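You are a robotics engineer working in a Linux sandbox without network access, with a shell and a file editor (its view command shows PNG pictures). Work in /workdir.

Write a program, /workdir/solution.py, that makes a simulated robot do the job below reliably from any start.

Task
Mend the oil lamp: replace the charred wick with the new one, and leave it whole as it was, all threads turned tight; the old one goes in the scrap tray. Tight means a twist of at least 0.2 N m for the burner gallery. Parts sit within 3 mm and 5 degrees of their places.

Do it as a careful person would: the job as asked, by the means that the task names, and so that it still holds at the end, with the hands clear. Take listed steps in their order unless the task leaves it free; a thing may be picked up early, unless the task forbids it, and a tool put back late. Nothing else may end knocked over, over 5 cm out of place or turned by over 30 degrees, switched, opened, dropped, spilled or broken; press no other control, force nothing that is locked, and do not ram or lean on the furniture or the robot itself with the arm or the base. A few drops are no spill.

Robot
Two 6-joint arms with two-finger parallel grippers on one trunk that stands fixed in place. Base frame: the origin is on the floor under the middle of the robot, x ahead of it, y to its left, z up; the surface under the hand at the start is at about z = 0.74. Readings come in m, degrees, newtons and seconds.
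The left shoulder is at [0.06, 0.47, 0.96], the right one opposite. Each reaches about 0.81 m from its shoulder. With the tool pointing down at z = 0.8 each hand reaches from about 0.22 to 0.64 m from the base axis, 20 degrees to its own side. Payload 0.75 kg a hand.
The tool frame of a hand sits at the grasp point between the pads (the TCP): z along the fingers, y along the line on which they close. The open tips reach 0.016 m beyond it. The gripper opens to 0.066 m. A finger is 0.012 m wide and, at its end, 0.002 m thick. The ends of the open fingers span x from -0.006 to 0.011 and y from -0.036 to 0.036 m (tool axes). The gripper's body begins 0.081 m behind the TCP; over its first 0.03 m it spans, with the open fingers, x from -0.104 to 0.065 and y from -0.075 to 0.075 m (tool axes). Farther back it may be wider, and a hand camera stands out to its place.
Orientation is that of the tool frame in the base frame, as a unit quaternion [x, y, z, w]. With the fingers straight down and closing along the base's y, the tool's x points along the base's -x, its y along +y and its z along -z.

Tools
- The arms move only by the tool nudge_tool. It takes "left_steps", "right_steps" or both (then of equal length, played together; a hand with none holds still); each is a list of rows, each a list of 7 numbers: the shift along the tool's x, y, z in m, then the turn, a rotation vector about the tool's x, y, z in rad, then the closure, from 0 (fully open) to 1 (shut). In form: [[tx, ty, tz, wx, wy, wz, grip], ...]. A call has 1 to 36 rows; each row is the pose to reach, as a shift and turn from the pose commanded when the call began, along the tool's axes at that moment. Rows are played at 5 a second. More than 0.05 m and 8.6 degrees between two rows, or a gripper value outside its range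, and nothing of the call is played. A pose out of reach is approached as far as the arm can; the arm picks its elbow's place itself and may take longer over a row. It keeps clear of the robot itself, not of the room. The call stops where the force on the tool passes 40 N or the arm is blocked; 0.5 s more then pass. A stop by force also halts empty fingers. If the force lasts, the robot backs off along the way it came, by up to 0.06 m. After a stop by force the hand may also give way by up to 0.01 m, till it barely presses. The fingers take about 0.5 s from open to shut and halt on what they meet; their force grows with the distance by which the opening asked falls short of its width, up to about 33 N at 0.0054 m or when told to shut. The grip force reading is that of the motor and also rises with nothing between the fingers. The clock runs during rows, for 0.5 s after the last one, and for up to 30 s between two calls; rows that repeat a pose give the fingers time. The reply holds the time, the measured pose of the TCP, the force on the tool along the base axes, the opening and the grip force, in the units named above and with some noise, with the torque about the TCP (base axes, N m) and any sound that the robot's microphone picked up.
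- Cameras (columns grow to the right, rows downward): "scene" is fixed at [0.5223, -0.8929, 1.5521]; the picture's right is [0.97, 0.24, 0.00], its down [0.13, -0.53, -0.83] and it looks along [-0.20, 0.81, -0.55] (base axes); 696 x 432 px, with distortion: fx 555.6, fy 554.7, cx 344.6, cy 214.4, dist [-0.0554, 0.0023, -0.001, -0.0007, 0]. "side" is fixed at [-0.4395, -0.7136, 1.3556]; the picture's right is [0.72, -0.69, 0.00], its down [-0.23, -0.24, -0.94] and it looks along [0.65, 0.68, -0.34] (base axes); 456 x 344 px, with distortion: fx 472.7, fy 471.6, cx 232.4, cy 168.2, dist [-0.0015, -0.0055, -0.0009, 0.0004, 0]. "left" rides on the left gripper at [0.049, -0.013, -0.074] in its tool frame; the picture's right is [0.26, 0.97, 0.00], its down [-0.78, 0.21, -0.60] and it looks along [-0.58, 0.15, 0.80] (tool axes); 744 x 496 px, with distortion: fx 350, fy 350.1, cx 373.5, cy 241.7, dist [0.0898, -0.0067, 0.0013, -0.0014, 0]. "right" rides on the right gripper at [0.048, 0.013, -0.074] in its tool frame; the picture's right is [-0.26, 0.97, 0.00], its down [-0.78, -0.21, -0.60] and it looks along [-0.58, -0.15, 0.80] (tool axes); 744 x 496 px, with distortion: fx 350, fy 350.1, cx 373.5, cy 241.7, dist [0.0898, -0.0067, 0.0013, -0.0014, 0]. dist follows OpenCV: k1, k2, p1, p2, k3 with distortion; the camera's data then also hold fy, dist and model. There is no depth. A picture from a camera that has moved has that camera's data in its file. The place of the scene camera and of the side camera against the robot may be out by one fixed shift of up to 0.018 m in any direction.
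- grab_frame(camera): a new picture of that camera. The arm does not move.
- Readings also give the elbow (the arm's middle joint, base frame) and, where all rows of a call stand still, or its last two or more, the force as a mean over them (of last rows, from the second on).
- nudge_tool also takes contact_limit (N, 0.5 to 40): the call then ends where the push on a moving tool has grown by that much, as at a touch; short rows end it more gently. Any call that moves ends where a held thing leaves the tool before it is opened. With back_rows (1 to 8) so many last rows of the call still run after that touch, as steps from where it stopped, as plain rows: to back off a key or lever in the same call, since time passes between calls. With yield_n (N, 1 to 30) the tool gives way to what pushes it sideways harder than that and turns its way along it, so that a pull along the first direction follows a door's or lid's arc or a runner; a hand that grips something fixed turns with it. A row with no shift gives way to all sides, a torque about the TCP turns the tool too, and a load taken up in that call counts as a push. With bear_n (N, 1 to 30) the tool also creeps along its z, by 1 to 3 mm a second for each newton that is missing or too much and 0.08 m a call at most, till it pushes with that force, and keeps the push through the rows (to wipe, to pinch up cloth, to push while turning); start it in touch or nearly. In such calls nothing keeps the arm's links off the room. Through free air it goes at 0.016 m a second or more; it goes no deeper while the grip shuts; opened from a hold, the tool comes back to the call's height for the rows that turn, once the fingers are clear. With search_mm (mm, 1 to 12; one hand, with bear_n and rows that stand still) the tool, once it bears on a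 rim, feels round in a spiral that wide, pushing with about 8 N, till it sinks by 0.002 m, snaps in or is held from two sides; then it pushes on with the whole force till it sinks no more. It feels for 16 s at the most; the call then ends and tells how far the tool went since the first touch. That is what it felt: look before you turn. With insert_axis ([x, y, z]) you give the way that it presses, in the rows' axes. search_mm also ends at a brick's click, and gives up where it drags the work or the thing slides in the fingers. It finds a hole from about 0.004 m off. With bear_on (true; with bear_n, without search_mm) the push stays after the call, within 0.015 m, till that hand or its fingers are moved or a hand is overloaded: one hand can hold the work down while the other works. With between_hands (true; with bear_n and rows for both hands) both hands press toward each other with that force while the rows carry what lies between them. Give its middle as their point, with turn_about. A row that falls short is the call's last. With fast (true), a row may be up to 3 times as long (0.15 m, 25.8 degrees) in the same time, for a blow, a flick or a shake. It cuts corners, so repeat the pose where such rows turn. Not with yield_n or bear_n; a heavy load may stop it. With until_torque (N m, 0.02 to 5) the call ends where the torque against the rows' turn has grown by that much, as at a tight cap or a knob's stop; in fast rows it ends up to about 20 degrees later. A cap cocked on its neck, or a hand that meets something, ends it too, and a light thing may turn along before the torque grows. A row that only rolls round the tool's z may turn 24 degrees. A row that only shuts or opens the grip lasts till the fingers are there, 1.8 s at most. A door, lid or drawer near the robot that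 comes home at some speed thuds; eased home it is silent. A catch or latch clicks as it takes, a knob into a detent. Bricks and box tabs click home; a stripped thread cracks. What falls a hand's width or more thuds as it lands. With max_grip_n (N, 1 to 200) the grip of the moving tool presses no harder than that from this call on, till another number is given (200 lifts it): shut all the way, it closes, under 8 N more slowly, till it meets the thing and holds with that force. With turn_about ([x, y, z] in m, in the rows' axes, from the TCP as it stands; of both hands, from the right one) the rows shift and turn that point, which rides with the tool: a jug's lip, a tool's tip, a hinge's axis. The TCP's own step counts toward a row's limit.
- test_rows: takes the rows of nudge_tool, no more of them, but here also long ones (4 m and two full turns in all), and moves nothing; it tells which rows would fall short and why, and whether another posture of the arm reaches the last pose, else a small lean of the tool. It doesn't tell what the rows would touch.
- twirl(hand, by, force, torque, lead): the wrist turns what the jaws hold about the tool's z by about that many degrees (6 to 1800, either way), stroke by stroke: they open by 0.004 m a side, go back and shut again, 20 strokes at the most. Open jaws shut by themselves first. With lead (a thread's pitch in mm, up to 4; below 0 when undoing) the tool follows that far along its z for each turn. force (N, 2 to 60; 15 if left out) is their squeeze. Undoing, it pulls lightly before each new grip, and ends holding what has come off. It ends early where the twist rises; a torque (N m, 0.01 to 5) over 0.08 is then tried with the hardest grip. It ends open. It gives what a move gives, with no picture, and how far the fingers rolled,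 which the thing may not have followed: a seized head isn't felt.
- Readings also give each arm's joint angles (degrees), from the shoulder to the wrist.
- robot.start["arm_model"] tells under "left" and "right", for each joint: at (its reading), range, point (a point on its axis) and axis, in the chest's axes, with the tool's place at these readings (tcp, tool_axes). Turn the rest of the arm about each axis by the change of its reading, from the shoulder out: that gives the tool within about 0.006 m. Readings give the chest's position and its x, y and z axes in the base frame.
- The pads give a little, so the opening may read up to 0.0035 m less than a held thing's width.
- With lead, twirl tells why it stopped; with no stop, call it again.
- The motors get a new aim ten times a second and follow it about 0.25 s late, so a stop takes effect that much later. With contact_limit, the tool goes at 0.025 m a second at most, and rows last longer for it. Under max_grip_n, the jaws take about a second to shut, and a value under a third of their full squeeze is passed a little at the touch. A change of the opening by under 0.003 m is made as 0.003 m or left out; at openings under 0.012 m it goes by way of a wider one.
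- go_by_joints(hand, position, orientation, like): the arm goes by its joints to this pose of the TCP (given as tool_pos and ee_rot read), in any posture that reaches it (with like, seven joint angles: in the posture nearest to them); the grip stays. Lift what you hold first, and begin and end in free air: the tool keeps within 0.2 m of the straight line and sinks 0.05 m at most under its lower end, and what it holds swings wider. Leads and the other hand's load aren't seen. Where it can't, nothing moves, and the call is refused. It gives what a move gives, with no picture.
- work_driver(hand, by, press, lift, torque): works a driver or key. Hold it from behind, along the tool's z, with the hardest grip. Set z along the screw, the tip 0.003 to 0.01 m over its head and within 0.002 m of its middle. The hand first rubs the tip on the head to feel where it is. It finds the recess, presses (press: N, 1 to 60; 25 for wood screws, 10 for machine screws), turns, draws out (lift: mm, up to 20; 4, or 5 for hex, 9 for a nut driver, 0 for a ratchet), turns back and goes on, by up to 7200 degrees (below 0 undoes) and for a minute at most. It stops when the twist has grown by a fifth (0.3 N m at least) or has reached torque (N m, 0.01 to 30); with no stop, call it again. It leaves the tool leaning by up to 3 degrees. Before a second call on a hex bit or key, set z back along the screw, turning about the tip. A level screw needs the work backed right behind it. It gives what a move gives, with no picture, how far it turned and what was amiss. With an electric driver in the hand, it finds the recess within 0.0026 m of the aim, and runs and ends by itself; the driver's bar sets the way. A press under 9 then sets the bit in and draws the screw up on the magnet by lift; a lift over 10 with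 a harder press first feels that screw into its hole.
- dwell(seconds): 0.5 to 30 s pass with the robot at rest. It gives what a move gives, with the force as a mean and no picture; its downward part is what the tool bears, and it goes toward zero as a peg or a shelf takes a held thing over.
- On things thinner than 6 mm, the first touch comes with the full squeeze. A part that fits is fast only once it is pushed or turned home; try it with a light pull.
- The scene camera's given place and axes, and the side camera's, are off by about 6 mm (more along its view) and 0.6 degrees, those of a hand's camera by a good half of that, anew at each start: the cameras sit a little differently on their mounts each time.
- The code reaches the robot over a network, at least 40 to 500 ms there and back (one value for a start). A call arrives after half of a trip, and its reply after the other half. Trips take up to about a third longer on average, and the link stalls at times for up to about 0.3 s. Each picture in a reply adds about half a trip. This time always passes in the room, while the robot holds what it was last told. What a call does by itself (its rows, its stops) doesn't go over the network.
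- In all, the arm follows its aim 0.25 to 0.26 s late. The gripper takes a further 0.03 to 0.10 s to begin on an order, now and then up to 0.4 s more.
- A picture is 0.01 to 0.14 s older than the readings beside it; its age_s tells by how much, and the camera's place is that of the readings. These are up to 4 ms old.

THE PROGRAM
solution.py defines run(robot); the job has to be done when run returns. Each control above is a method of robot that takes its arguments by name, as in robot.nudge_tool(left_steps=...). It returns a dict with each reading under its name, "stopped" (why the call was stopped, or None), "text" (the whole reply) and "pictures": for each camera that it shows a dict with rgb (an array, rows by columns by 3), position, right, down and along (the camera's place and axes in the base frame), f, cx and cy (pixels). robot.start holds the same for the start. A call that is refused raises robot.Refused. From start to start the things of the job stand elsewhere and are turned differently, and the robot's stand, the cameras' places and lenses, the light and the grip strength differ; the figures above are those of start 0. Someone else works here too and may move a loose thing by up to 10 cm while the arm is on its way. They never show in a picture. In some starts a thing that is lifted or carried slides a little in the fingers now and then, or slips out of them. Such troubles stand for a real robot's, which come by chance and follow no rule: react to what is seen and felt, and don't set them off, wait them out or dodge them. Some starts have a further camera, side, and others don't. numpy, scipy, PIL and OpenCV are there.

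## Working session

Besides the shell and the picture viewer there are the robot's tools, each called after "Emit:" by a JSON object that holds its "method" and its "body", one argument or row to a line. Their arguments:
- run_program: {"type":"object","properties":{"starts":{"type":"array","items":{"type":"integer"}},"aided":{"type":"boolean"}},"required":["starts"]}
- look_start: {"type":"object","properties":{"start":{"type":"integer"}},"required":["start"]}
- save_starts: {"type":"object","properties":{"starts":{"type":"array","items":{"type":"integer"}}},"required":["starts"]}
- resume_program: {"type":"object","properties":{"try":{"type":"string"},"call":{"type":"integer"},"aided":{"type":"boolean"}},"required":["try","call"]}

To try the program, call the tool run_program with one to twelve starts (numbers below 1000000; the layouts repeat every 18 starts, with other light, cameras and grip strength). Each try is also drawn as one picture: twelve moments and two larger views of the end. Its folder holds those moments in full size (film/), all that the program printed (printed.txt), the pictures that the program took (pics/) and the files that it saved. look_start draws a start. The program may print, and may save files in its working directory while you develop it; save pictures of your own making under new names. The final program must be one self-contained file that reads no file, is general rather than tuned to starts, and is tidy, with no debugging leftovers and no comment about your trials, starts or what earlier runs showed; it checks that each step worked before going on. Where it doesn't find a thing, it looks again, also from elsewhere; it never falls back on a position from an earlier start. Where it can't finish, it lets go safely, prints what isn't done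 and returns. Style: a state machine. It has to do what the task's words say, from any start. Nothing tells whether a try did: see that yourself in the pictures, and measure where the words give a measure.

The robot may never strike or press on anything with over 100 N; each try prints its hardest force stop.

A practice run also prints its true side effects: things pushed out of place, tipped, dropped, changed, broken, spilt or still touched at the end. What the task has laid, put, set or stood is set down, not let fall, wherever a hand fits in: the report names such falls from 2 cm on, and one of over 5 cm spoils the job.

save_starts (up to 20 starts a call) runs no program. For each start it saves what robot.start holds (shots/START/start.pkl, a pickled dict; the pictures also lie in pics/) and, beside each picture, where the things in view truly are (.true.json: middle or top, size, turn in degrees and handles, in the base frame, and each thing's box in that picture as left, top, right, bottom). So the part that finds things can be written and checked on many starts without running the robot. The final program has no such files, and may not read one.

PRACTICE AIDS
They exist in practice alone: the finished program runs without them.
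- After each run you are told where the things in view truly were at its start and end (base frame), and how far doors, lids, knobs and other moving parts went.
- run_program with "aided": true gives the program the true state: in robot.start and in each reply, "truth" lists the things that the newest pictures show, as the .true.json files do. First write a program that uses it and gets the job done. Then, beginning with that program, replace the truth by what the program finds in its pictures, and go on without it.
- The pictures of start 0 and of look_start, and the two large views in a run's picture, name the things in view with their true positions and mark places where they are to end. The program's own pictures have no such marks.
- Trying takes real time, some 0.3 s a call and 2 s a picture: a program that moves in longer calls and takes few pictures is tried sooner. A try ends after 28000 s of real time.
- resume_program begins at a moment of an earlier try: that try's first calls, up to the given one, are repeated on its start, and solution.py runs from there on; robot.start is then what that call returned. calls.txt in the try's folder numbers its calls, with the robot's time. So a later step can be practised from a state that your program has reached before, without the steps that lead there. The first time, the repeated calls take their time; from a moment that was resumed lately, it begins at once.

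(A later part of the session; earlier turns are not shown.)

Emit:
{"method": "run_program", "body": {
  "starts": [42,43,44,45,46,47,48,49,50,51],
  "aided": true
}}

```text
start 42: the program ran to its end; ended at 1063 s after 508 calls; force stops 0; side effects: none; picture: runs/028_start42/film.png
truly, at the start (base frame, m): new wick middle [0.333, -0.087, 0.772], turned -158.0 degrees; wick tube middle [0.41, 0.025, 0.862], turned -90.0 degrees; flame spreader middle [0.41, 0.025, 0.882], turned -90.0 degrees; lamp chimney middle [0.41, 0.025, 0.926], turned -90.0 degrees; burner gallery middle [0.41, 0.025, 0.856], turned -90.0 degrees; charred wick middle [0.41, 0.025, 0.864], turned -90.0 degrees; lamp scrap top [0.347, -0.216, 0.756], turned -18.0 degrees; scrap tray middle [0.347, -0.216, 0.761], turned -18.0 degrees; oil lamp middle [0.41, 0.025, 0.816], turned -90.0 degrees; parts board middle [0.37, 0.025, 0.746], turned -90.0 degrees; leaflet middle [0.64, 0.089, 0.873], turned -92.0 degrees
truly, at the end (base frame, m): new wick middle [0.407, 0.029, 0.864], turned -161.0 degrees; wick tube middle [0.408, 0.029, 0.862], turned -92.0 degrees; flame spreader middle [0.407, 0.028, 0.882], turned -99.0 degrees; lamp chimney middle [0.407, 0.028, 0.926], turned -91.0 degrees; burner gallery middle [0.407, 0.028, 0.856], turned 32.0 degrees; charred wick middle [0.35, -0.214, 0.776], turned -88.0 degrees; lamp scrap top [0.347, -0.216, 0.756], turned -18.0 degrees; scrap tray middle [0.347, -0.216, 0.761], turned -18.0 degrees
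DROPPED wick tube call 149
lift: the left arm was stopped: the held thing left the tool
loosen: the wick clings in its tube
DROPPED new wick call 281
insert: the right arm was stopped: the held thing left the tool
calls 508 time 1062.5 cpu 94

start 43: the program ran to its end; ended at 1170 s after 592 calls; force stops 0; side effects: none; picture: runs/028_start43/film.png
truly, at the start (base frame, m): new wick middle [0.395, 0.001, 0.772], turned 20.0 degrees; wick tube middle [0.36, 0.125, 0.862], turned -90.0 degrees; flame spreader middle [0.36, 0.125, 0.882], turned -90.0 degrees; lamp chimney middle [0.36, 0.125, 0.926], turned -90.0 degrees; burner gallery middle [0.36, 0.125, 0.856], turned -90.0 degrees; charred wick middle [0.36, 0.125, 0.864], turned -90.0 degrees; lamp scrap top [0.39, -0.125, 0.756], turned -90.0 degrees; scrap tray middle [0.39, -0.125, 0.761], turned -90.0 degrees; oil lamp middle [0.36, 0.125, 0.816], turned -90.0 degrees; parts board middle [0.32, 0.125, 0.746], turned -90.0 degrees; leaflet middle [0.595, 0.1, 0.873], turned -88.0 degrees
truly, at the end (base frame, m): new wick middle [0.36, 0.126, 0.864], turned 19.0 degrees; wick tube middle [0.36, 0.126, 0.862], turned -87.0 degrees; flame spreader middle [0.36, 0.126, 0.882], turned -84.0 degrees; lamp chimney middle [0.359, 0.126, 0.926], turned -91.0 degrees; burner gallery middle [0.36, 0.125, 0.856], turned -56.0 degrees; charred wick middle [0.39, -0.121, 0.776], turned -117.0 degrees; lamp scrap top [0.39, -0.125, 0.756], turned -90.0 degrees; oil lamp middle [0.36, 0.125, 0.816], turned -90.0 degrees; parts board middle [0.32, 0.125, 0.746], turned -90.0 degrees; scrap tray middle [0.39, -0.125, 0.761], turned -90.0 degrees
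DROPPED charred wick call 165
lift: the left arm was stopped: the held thing left the tool
DROPPED new wick call 221
set_down: the left arm was stopped: the held thing left the tool
push: neither hand can take the charred wick
push: neither hand can take the charred wick
DROPPED flame spreader call 443
insert: the left arm was stopped: the held thing left the tool
calls 592 time 1169.8 cpu 157

start 44: the program ran to its end; ended at 432 s after 205 calls; force stops 0; side effects: lamp tube is still touched; picture: runs/028_start44/film.png
truly, at the start (base frame, m): new wick middle [0.36, 0.025, 0.772], turned -90.0 degrees; wick tube middle [0.41, 0.175, 0.862], turned -90.0 degrees; flame spreader middle [0.41, 0.175, 0.882], turned -90.0 degrees; lamp chimney middle [0.41, 0.175, 0.926], turned -90.0 degrees; burner gallery middle [0.41, 0.175, 0.856], turned -90.0 degrees; charred wick middle [0.41, 0.175, 0.864], turned -90.0 degrees; lamp scrap top [0.44, -0.075, 0.756], turned -90.0 degrees; scrap tray middle [0.44, -0.075, 0.761], turned -90.0 degrees; oil lamp middle [0.41, 0.175, 0.816], turned -90.0 degrees; parts board middle [0.37, 0.175, 0.746], turned -90.0 degrees; leaflet middle [0.647, 0.093, 0.873], turned -91.0 degrees
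truly, at the end (base frame, m): new wick middle [0.36, 0.025, 0.772], turned -90.0 degrees; wick tube middle [0.384, 0.427, 0.907], turned 0.0 degrees; flame spreader middle [0.351, 0.26, 0.768], turned -136.0 degrees; lamp chimney middle [0.458, 0.294, 0.822], turned -74.0 degrees; burner gallery middle [0.355, 0.353, 0.768], turned 88.0 degrees; charred wick middle [0.41, 0.175, 0.864], turned -90.0 degrees; lamp scrap top [0.44, -0.075, 0.756], turned -90.0 degrees; oil lamp middle [0.41, 0.175, 0.816], turned -90.0 degrees; parts board middle [0.37, 0.175, 0.746], turned -90.0 degrees; leaflet middle [0.647, 0.093, 0.873], turned -91.0 degrees
DROPPED flame spreader call 116
set_down: the left arm was stopped: the held thing left the tool
DROPPED wick tube call 144
set_down: the left arm was stopped: the held thing left the tool
set_down: a pose is out of the left arm's reach
set_down: a pose is out of the left arm's reach
set_down: a pose is out of the left arm's reach
set_down: a pose is out of the left arm's reach
finish: a pose is out of the left arm's reach
not done: the charred wick is not in its place
not done: the new wick is not in its place
not done: the wick tube is not in its place
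not done: the flame spreader is not in its place
not done: the burner gallery is not in its place
not done: the chimney is not in its place
calls 205 time 431.0 cpu 49

start 45: the program ran to its end; ended at 836 s after 490 calls; force stops 0; side effects: none; picture: runs/028_start45/film.png
truly, at the start (base frame, m): new wick middle [0.304, 0.014, 0.772], turned 165.0 degrees; wick tube middle [0.36, 0.125, 0.862], turned -90.0 degrees; flame spreader middle [0.36, 0.125, 0.882], turned -90.0 degrees; lamp chimney middle [0.36, 0.125, 0.926], turned -90.0 degrees; burner gallery middle [0.36, 0.125, 0.856], turned -90.0 degrees; charred wick middle [0.36, 0.125, 0.864], turned -90.0 degrees; lamp scrap top [0.355, -0.108, 0.756], turned -43.0 degrees; scrap tray middle [0.355, -0.108, 0.761], turned -43.0 degrees; oil lamp middle [0.36, 0.125, 0.816], turned -90.0 degrees; parts board middle [0.32, 0.125, 0.746], turned -90.0 degrees; leaflet middle [0.593, 0.09, 0.873], turned -91.0 degrees
truly, at the end (base frame, m): new wick middle [0.36, 0.125, 0.864], turned 178.0 degrees; wick tube middle [0.361, 0.125, 0.862], turned -88.0 degrees; flame spreader middle [0.36, 0.125, 0.882], turned -90.0 degrees; lamp chimney middle [0.361, 0.125, 0.926], turned -91.0 degrees; burner gallery middle [0.36, 0.125, 0.856], turned 34.0 degrees; charred wick middle [0.357, -0.111, 0.776], turned -104.0 degrees; lamp scrap top [0.355, -0.108, 0.756], turned -43.0 degrees; oil lamp middle [0.36, 0.125, 0.816], turned -90.0 degrees; parts board middle [0.32, 0.125, 0.746], turned -90.0 degrees; scrap tray middle [0.355, -0.108, 0.761], turned -43.0 degrees
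DROPPED charred wick call 180
lift: the left arm was stopped: the held thing left the tool
DROPPED new wick call 229
lift: the left arm was stopped: the held thing left the tool
DROPPED flame spreader call 316
lift: the left arm was stopped: the held thing left the tool
calls 490 time 836.2 cpu 48

start 46: the program ran to its end; ended at 1032 s after 518 calls; force stops 0; side effects: none; picture: runs/028_start46/film.png
truly, at the start (base frame, m): new wick middle [0.281, 0.016, 0.772], turned 125.0 degrees; wick tube middle [0.36, 0.125, 0.862], turned -90.0 degrees; flame spreader middle [0.36, 0.125, 0.882], turned -90.0 degrees; lamp chimney middle [0.36, 0.125, 0.926], turned -90.0 degrees; burner gallery middle [0.36, 0.125, 0.856], turned -90.0 degrees; charred wick middle [0.36, 0.125, 0.864], turned -90.0 degrees; lamp scrap top [0.39, -0.125, 0.756], turned -90.0 degrees; oil lamp middle [0.36, 0.125, 0.816], turned -90.0 degrees; scrap tray middle [0.39, -0.125, 0.761], turned -90.0 degrees; parts board middle [0.32, 0.125, 0.746], turned -90.0 degrees; leaflet middle [0.585, 0.063, 0.873], turned -89.0 degrees
truly, at the end (base frame, m): new wick middle [0.36, 0.124, 0.864], turned 31.0 degrees; wick tube middle [0.36, 0.124, 0.862], turned 42.0 degrees; flame spreader middle [0.36, 0.125, 0.882], turned -88.0 degrees; lamp chimney middle [0.36, 0.125, 0.926], turned -91.0 degrees; burner gallery middle [0.36, 0.125, 0.856], turned 30.0 degrees; charred wick middle [0.396, -0.123, 0.776], turned 32.0 degrees; lamp scrap top [0.39, -0.125, 0.756], turned -90.0 degrees; oil lamp middle [0.36, 0.125, 0.816], turned -90.0 degrees; parts board middle [0.32, 0.125, 0.746], turned -90.0 degrees; scrap tray middle [0.39, -0.125, 0.761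], turned -90.0 degrees
DROPPED charred wick call 177
set_down: the left arm was stopped: the held thing left the tool
DROPPED new wick call 271
insert: the left arm was stopped: the held thing left the tool
DROPPED wick tube call 325
insert: the left arm was stopped: the held thing left the tool
calls 518 time 1032.4 cpu 143

start 47: the program ran to its end; ended at 777 s after 439 calls; force stops 0; side effects: none; picture: runs/028_start47/film.png
truly, at the start (base frame, m): new wick middle [0.337, 0.012, 0.772], turned -130.0 degrees; wick tube middle [0.41, 0.125, 0.862], turned -90.0 degrees; flame spreader middle [0.41, 0.125, 0.882], turned -90.0 degrees; lamp chimney middle [0.41, 0.125, 0.926], turned -90.0 degrees; burner gallery middle [0.41, 0.125, 0.856], turned -90.0 degrees; charred wick middle [0.41, 0.125, 0.864], turned -90.0 degrees; lamp scrap top [0.356, -0.104, 0.756], turned 65.0 degrees; scrap tray middle [0.356, -0.104, 0.761], turned 65.0 degrees; oil lamp middle [0.41, 0.125, 0.816], turned -90.0 degrees; parts board middle [0.37, 0.125, 0.746], turned -90.0 degrees
truly, at the end (base frame, m): new wick middle [0.406, 0.125, 0.864], turned -123.0 degrees; wick tube middle [0.406, 0.125, 0.862], turned -93.0 degrees; flame spreader middle [0.406, 0.124, 0.882], turned -93.0 degrees; lamp chimney middle [0.405, 0.124, 0.926], turned -91.0 degrees; burner gallery middle [0.406, 0.124, 0.856], turned 17.0 degrees; charred wick middle [0.355, -0.103, 0.776], turned -110.0 degrees; lamp scrap top [0.356, -0.104, 0.756], turned 65.0 degrees; oil lamp middle [0.406, 0.124, 0.816], turned -93.0 degrees; parts board middle [0.37, 0.125, 0.746], turned -90.0 degrees
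DROPPED burner gallery call 94
lift: the left arm was stopped: the held thing left the tool
DROPPED wick tube call 256
insert: the left arm was stopped: the held thing left the tool
calls 439 time 777.0 cpu 49

start 48: the program ran to its end; ended at 920 s after 431 calls; force stops 0; side effects: none; picture: runs/028_start48/film.png
truly, at the start (base frame, m): new wick middle [0.289, -0.011, 0.772], turned -152.0 degrees; wick tube middle [0.36, 0.125, 0.862], turned -90.0 degrees; flame spreader middle [0.36, 0.125, 0.882], turned -90.0 degrees; lamp chimney middle [0.36, 0.125, 0.926], turned -90.0 degrees; burner gallery middle [0.36, 0.125, 0.856], turned -90.0 degrees; charred wick middle [0.36, 0.125, 0.864], turned -90.0 degrees; lamp scrap top [0.39, -0.125, 0.756], turned -90.0 degrees; oil lamp middle [0.36, 0.125, 0.816], turned -90.0 degrees; leaflet middle [0.589, 0.136, 0.873], turned -92.0 degrees; scrap tray middle [0.39, -0.125, 0.761], turned -90.0 degrees; parts board middle [0.32, 0.125, 0.746], turned -90.0 degrees
truly, at the end (base frame, m): new wick middle [0.356, 0.126, 0.864], turned -136.0 degrees; wick tube middle [0.356, 0.127, 0.862], turned -91.0 degrees; flame spreader middle [0.356, 0.126, 0.882], turned -141.0 degrees; lamp chimney middle [0.356, 0.127, 0.926], turned -91.0 degrees; burner gallery middle [0.356, 0.126, 0.856], turned 29.0 degrees; charred wick middle [0.388, -0.125, 0.776], turned -132.0 degrees; lamp scrap top [0.39, -0.125, 0.756], turned -90.0 degrees; oil lamp middle [0.356, 0.126, 0.816], turned -91.0 degrees; parts board middle [0.32, 0.125, 0.746], turned -90.0 degrees; scrap tray middle [0.39, -0.125, 0.761], turned -90.0 degrees
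DROPPED chimney call 38
set_down: the left arm was stopped: the held thing left the tool
DROPPED charred wick call 181
lift: the left arm was stopped: the held thing left the tool
DROPPED flame spreader call 295
insert: the left arm was stopped: the held thing left the tool
calls 431 time 919.4 cpu 55

start 49: the program ran to its end; ended at 881 s after 467 calls; force stops 0; side effects: none; picture: runs/028_start49/film.png
truly, at the start (base frame, m): new wick middle [0.338, -0.011, 0.772], turned -99.0 degrees; wick tube middle [0.36, 0.125, 0.862], turned -90.0 degrees; flame spreader middle [0.36, 0.125, 0.882], turned -90.0 degrees; lamp chimney middle [0.36, 0.125, 0.926], turned -90.0 degrees; burner gallery middle [0.36, 0.125, 0.856], turned -90.0 degrees; charred wick middle [0.36, 0.125, 0.864], turned -90.0 degrees; lamp scrap top [0.39, -0.125, 0.756], turned -90.0 degrees; oil lamp middle [0.36, 0.125, 0.816], turned -90.0 degrees; scrap tray middle [0.39, -0.125, 0.761], turned -90.0 degrees; parts board middle [0.32, 0.125, 0.746], turned -90.0 degrees; leaflet middle [0.593, 0.177, 0.873], turned -92.0 degrees
truly, at the end (base frame, m): new wick middle [0.359, 0.124, 0.864], turned -105.0 degrees; wick tube middle [0.359, 0.124, 0.862], turned 3.0 degrees; flame spreader middle [0.358, 0.124, 0.882], turned 82.0 degrees; lamp chimney middle [0.358, 0.125, 0.926], turned -92.0 degrees; burner gallery middle [0.358, 0.124, 0.856], turned 30.0 degrees; charred wick middle [0.39, -0.126, 0.776], turned -101.0 degrees; lamp scrap top [0.39, -0.125, 0.756], turned -90.0 degrees; oil lamp middle [0.358, 0.124, 0.816], turned -92.0 degrees; parts board middle [0.32, 0.125, 0.746], turned -90.0 degrees; scrap tray middle [0.39, -0.125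, 0.761], turned -90.0 degrees
DROPPED flame spreader call 113
lift: the left arm was stopped: the held thing left the tool
DROPPED flame spreader call 281
insert: the left arm was stopped: the held thing left the tool
calls 467 time 880.6 cpu 63

start 50: the program ran to its end; ended at 601 s after 233 calls; force stops 0; side effects: lamp gallery on the floor; picture: runs/028_start50/film.png
truly, at the start (base frame, m): new wick middle [0.395, -0.025, 0.772], turned 18.0 degrees; wick tube middle [0.41, 0.125, 0.862], turned -90.0 degrees; flame spreader middle [0.41, 0.125, 0.882], turned -90.0 degrees; lamp chimney middle [0.41, 0.125, 0.926], turned -90.0 degrees; burner gallery middle [0.41, 0.125, 0.856], turned -90.0 degrees; charred wick middle [0.41, 0.125, 0.864], turned -90.0 degrees; lamp scrap top [0.44, -0.125, 0.756], turned -90.0 degrees; oil lamp middle [0.41, 0.125, 0.816], turned -90.0 degrees; parts board middle [0.37, 0.125, 0.746], turned -90.0 degrees; scrap tray middle [0.44, -0.125, 0.761], turned -90.0 degrees; leaflet middle [0.648, 0.141, 0.873], turned -89.0 degrees
truly, at the end (base frame, m): new wick middle [0.395, -0.025, 0.772], turned 18.0 degrees; wick tube middle [0.409, 0.123, 0.862], turned -102.0 degrees; flame spreader middle [0.41, 0.124, 0.882], turned -89.0 degrees; lamp chimney middle [0.458, 0.244, 0.822], turned -75.0 degrees; burner gallery middle [2.27, -1.271, 0.016], turned 74.0 degrees; charred wick middle [0.41, 0.123, 0.864], turned -91.0 degrees; lamp scrap top [0.44, -0.125, 0.756], turned -90.0 degrees; oil lamp middle [0.41, 0.124, 0.816], turned -90.0 degrees; parts board middle [0.37, 0.125, 0.746], turned -90.0 degrees
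DROPPED burner gallery call 100
set_down: the left arm was stopped: the held thing left the tool
grasp: the burner gallery is not where it was
grasp: the burner gallery is not where it was
grasp: the burner gallery is not in the fingers
grasp: the burner gallery is not in the fingers
grasp: the burner gallery is not where it was
grasp: the burner gallery is not where it was
not done: the charred wick is not in its place
not done: the new wick is not in its place
not done: the burner gallery is not tight
not done: the chimney is not in its place
calls 233 time 600.8 cpu 100

start 51: the program ran to its end; ended at 890 s after 475 calls; force stops 0; side effects: none; picture: runs/028_start51/film.png
truly, at the start (base frame, m): new wick middle [0.359, -0.021, 0.772], turned -134.0 degrees; wick tube middle [0.36, 0.125, 0.862], turned -90.0 degrees; flame spreader middle [0.36, 0.125, 0.882], turned -90.0 degrees; lamp chimney middle [0.36, 0.125, 0.926], turned -90.0 degrees; burner gallery middle [0.36, 0.125, 0.856], turned -90.0 degrees; charred wick middle [0.36, 0.125, 0.864], turned -90.0 degrees; lamp scrap top [0.39, -0.125, 0.756], turned -90.0 degrees; scrap tray middle [0.39, -0.125, 0.761], turned -90.0 degrees; oil lamp middle [0.36, 0.125, 0.816], turned -90.0 degrees; parts board middle [0.32, 0.125, 0.746], turned -90.0 degrees; leaflet middle [0.587, 0.146, 0.873], turned -90.0 degrees
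truly, at the end (base frame, m): new wick middle [0.358, 0.129, 0.864], turned -119.0 degrees; wick tube middle [0.358, 0.129, 0.862], turned -86.0 degrees; flame spreader middle [0.358, 0.129, 0.882], turned -75.0 degrees; lamp chimney middle [0.356, 0.128, 0.926], turned 76.0 degrees; burner gallery middle [0.357, 0.128, 0.856], turned 36.0 degrees; charred wick middle [0.391, -0.122, 0.776], turned -105.0 degrees; lamp scrap top [0.39, -0.125, 0.756], turned -90.0 degrees; oil lamp middle [0.357, 0.128, 0.816], turned -89.0 degrees; parts board middle [0.32, 0.125, 0.746], turned -90.0 degrees; scrap tray middle [0.39, -0.125, 0.761], turned -90.0 degrees
DROPPED chimney call 36
set_down: the left arm was stopped: the held thing left the tool
DROPPED chimney call 63
set_down: the left arm was stopped: the held thing left the tool
DROPPED wick tube call 200
lift: the left arm was stopped: the held thing left the tool
calls 475 time 889.5 cpu 102
```

```bash
cd /workdir; for s in 42 43 44 46 50 51; do python3 dev/rec.py 028_start$s 14; done | sed "s/the left arm was stopped: the held thing left the tool')/slip/; s/loc 0 -/-/g" | cut -c1-420
```

```text
# 028_start42

149 !! slip true(409, 27, 862, 0) |search tube l0 loc 0 mid [406 31 864] tilt 0 |grasp tube l0 q0.75 gap33.3 |loosen tube l0 q0.62 q0.68 q0.61 q0.59 q0.59 q0.60 
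187 !! the wick clings in its tube') true(410, 26, 863, 0) |search tube l0 loc 0 mid [407 30 864] tilt 0 |grasp tube l0 q0.80 gap33.3 |loosen tube l0 q0.55 q0.59 q0.89 |lift tube l0 q0.80 |set_down tube l0 q0.82 q0.90 |grasp wick r20 q0.70 gap27.9 |lift wick r20 
281 !! the right arm was stopped: the held thing left the tool') true(337, -84, 772, 0) |search wick r20 loc 0 mid [334 -83 771] tilt 0 |grasp wick r20 q0.75 gap27.9 |lift wick r20 q0.82 |insert wick r20 q0.79 q0.78 q0.80 q0.67 |grasp tube l0 q0.87 gap33.3 |lift tube l0 q0.85 |insert tube l0
# 028_start43

165 !! slip true(406, 58, 769, 99) |search wick l28 - - - - - - loc 0 mid [399 51 770] tilt 102 q0.81 |grasp wick l-118 q0.75 |grasp wick r-118 |grasp wick l-104 q0.69 |grasp wick l0 q0.80 gap28.0 |lift wick l0 
221 !! slip true(354, 24, 769, 99) |search wick l0 - loc 0 mid [354 25 769] tilt 99 q0.85 |grasp wick l-53 q0.64 gap28.0 |lift wick l-53 q0.65 |set_down wick l-53 q0.71 q0.87 |push wick l-53 
260 !! neither hand can take the charred wick') true(410, 59, 769, 99) |search wick l-53 loc 0 mid [410 59 769] tilt 99 q0.83 |grasp wick r118 q0.68 |push wick r118 
272 !! neither hand can take the charred wick') true(410, 59, 769, 99) |search wick r118 loc 0 mid [410 59 769] tilt 99 q0.84 |grasp wick l-104 q0.88 gap28.0 |lift wick l-104 q0.78 |set_down wick l-104 q0.75 q0.80 |grasp wick l62 q0.72 gap27.3 |lift wick l62 q0.83 |set_down wick l62 
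443 !! slip true(290, 218, 768, 0) |search spre l0 loc 0 mid [289 218 768] tilt 0 |grasp spre l0 q0.92 gap30.4 |lift spre l0 q0.92 |insert spre l0 q0.89 q0.90 q0.91 q0.96 |grasp gall l0 q0.76 gap55.3 |lift gall l0 q0.72 |insert gall l0
# 028_start44

116 !! slip true(351, 260, 768, 0) |search spre l0 loc 0 mid [340 257 768] tilt 0 |grasp tube l0 q0.85 gap33.6 |loosen tube l0 q0.87 |lift tube l0 q0.70 |set_down tube l0 
144 !! slip true(401, 465, 767, 180) |search tube l0 - loc 0 mid [391 461 767] tilt 179 q0.93 |grasp tube l135 q0.70 gap39.6 |lift tube l135 q0.61 |set_down tube l135 q0.69 q0.56 |grasp tube l-75 q0.63 gap33.2 |lift tube l-75 q0.82 |set_down tube l-75 
196 !! a pose is out of the left arm's reach") true(384, 428, 786, 96) |set_down tube l-75 
198 !! a pose is out of the left arm's reach") true(384, 428, 816, 96) |set_down tube l-75 
200 !! a pose is out of the left arm's reach") true(384, 427, 846, 96) |set_down tube l-75 
202 !! a pose is out of the left arm's reach") true(384, 428, 877, 96) |finish tube l-75 |set_down tube l-75 
204 !! a pose is out of the left arm's reach") true(384, 427, 907, 96)
# 028_start46

177 !! slip true(380, 36, 769, 99) |search wick l28 - loc 0 mid [387 41 769] tilt 99 q0.92 |grasp wick r-62 q0.55 gap27.6 |lift wick r-62 q0.63 |set_down wick r-62 q0.79 q0.93 |grasp wick r10 q0.69 gap27.6 |lift wick r10 q0.78 |set_down wick r10 
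271 !! slip true(299, 56, 772, 0) |search wick l0 loc 1 mid [302 56 771] tilt 0 |grasp wick l10 q0.75 gap27.6 |lift wick l10 q0.74 |insert wick l10 q0.70 q0.70 q0.70 q0.67 |grasp tube l0 q0.90 gap33.5 |lift tube l0 q0.84 |insert tube l0 
325 !! slip true(231, 330, 767, 0) |search tube l0 - loc 0 mid [499 189 757] tilt 93 q0.17 q0.16 loc 0 mid [521 72 758] tilt 97 q0.39 q0.25 loc 0 mid [235 330 767] tilt 0 |grasp tube l-20 q0.98 gap33.7 |lift tube l-20 q0.81 |insert tube l-20 q0.74 q0.77 q0.85 q0.87 |grasp spre l0 q0.99 gap30.4 |lift spre l0
# 028_start50

100 !! slip true(2171, -1274, 29, 89) |search gall l0 - loc 0 mid [419 132 863] tilt 29 q0.43 q0.40 loc 0 mid [415 141 856] tilt 21 q0.71 |grasp gall l0 q0.43 loc 0 mid [426 138 865] tilt 29 |grasp gall l0 q0.31 - 
121 !! the burner gallery is not where it was') true(2270, -1271, 16, 0) |search gall l0 loc 0 mid [421 143 863] tilt 28 q0.26 q0.64 |grasp gall l0 q0.31 - 
134 !! the burner gallery is not where it was') true(2270, -1271, 16, 0) |search gall l0 loc 0 mid [417 145 859] tilt 26 q0.42 q0.67 |grasp gall l0 q0.37 loc 0 mid [414 123 862] tilt 18 |grasp gall l0 q0.22 loc 0 mid [427 136 857] tilt 29 |grasp gall l10 q0.62 gap36.7 
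160 !! the burner gallery is not in the fingers') true(2270, -1271, 16, 0) |search gall l10 loc 0 mid [420 143 862] tilt 27 q0.64 |grasp gall l0 q0.59 gap30.1 
181 !! the burner gallery is not in the fingers') true(2270, -1271, 16, 0) |search gall l0 - loc 0 mid [419 132 863] tilt 29 q0.25 q0.25 loc 0 mid [417 134 857] tilt 28 q0.77 |grasp gall l0 q0.27 loc 0 mid [423 140 861] tilt 29 |grasp gall l0 q0.40 loc 0 mid [422 138 861] tilt 31 |grasp gall l0 q0.26 - 
204 !! the burner gallery is not where it was') true(2270, -1271, 16, 0) |search gall l0 loc 0 mid [428 128 859] tilt 9 q0.22 q0.24 loc 0 mid [411 149 853] tilt 8 q0.27 q0.44 loc 0 mid [413 131 862] tilt 29 q0.62 |grasp gall l0 q0.11 - 
227 !! the burner gallery is not where it was') true(2270, -1271, 16, 0) |finish gall l0
# 028_start51

36 !! slip true(407, 271, 778, 97) |search chim l0 loc 0 mid [408 269 778] tilt 96 q0.82 |grasp chim l75 q0.73 gap37.4 |lift chim l75 q0.66 |set_down chim l75 
63 !! slip true(363, 287, 778, 97) |search chim l75 loc 0 mid [365 286 777] tilt 96 q0.77 |grasp chim l-53 q0.78 gap37.4 |lift chim l-53 q0.84 |set_down chim l-53 q0.93 q0.94 |grasp gall l0 q0.87 gap55.8 |unscrew gall l0 gap55.4 gap55.8 gap55.1 |lift gall l0 
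200 !! slip true(359, 124, 862, 0) |search tube l0 loc 0 mid [361 124 864] tilt 0 |grasp tube l0 q0.82 gap33.5 |loosen tube l0 q0.85 |lift tube l0 q0.76 |set_down tube l0 q0.80 q0.93 |grasp wick l28 q0.65 gap27.4 |lift wick l28
```

```bash
cd /workdir; ls; cat build.sh; wc -l src/*.py
```

```text
build.sh
dev
ls_true.py
old
pics
runs
shots
solution.py
src
start0
#!/bin/bash
cd /workdir
cat src/*.py "$@" > solution.py
if [ $# -gt 0 ]; then
  sed -i 's/^        agreed = (all(np.sum/        self.last = [(np.sum(agree \& kind), np.sum(kind)) for kind in (is_mat, ~is_mat)], change @ prior_info @ change, change\n&/' solution.py
fi
python3 -m py_compile solution.py && rm -rf __pycache__
  282 src/a_geom.py
  366 src/b_vision.py
  280 src/c_arm.py
  417 src/d_bench.py
  537 src/e_job.py
 1882 total
```

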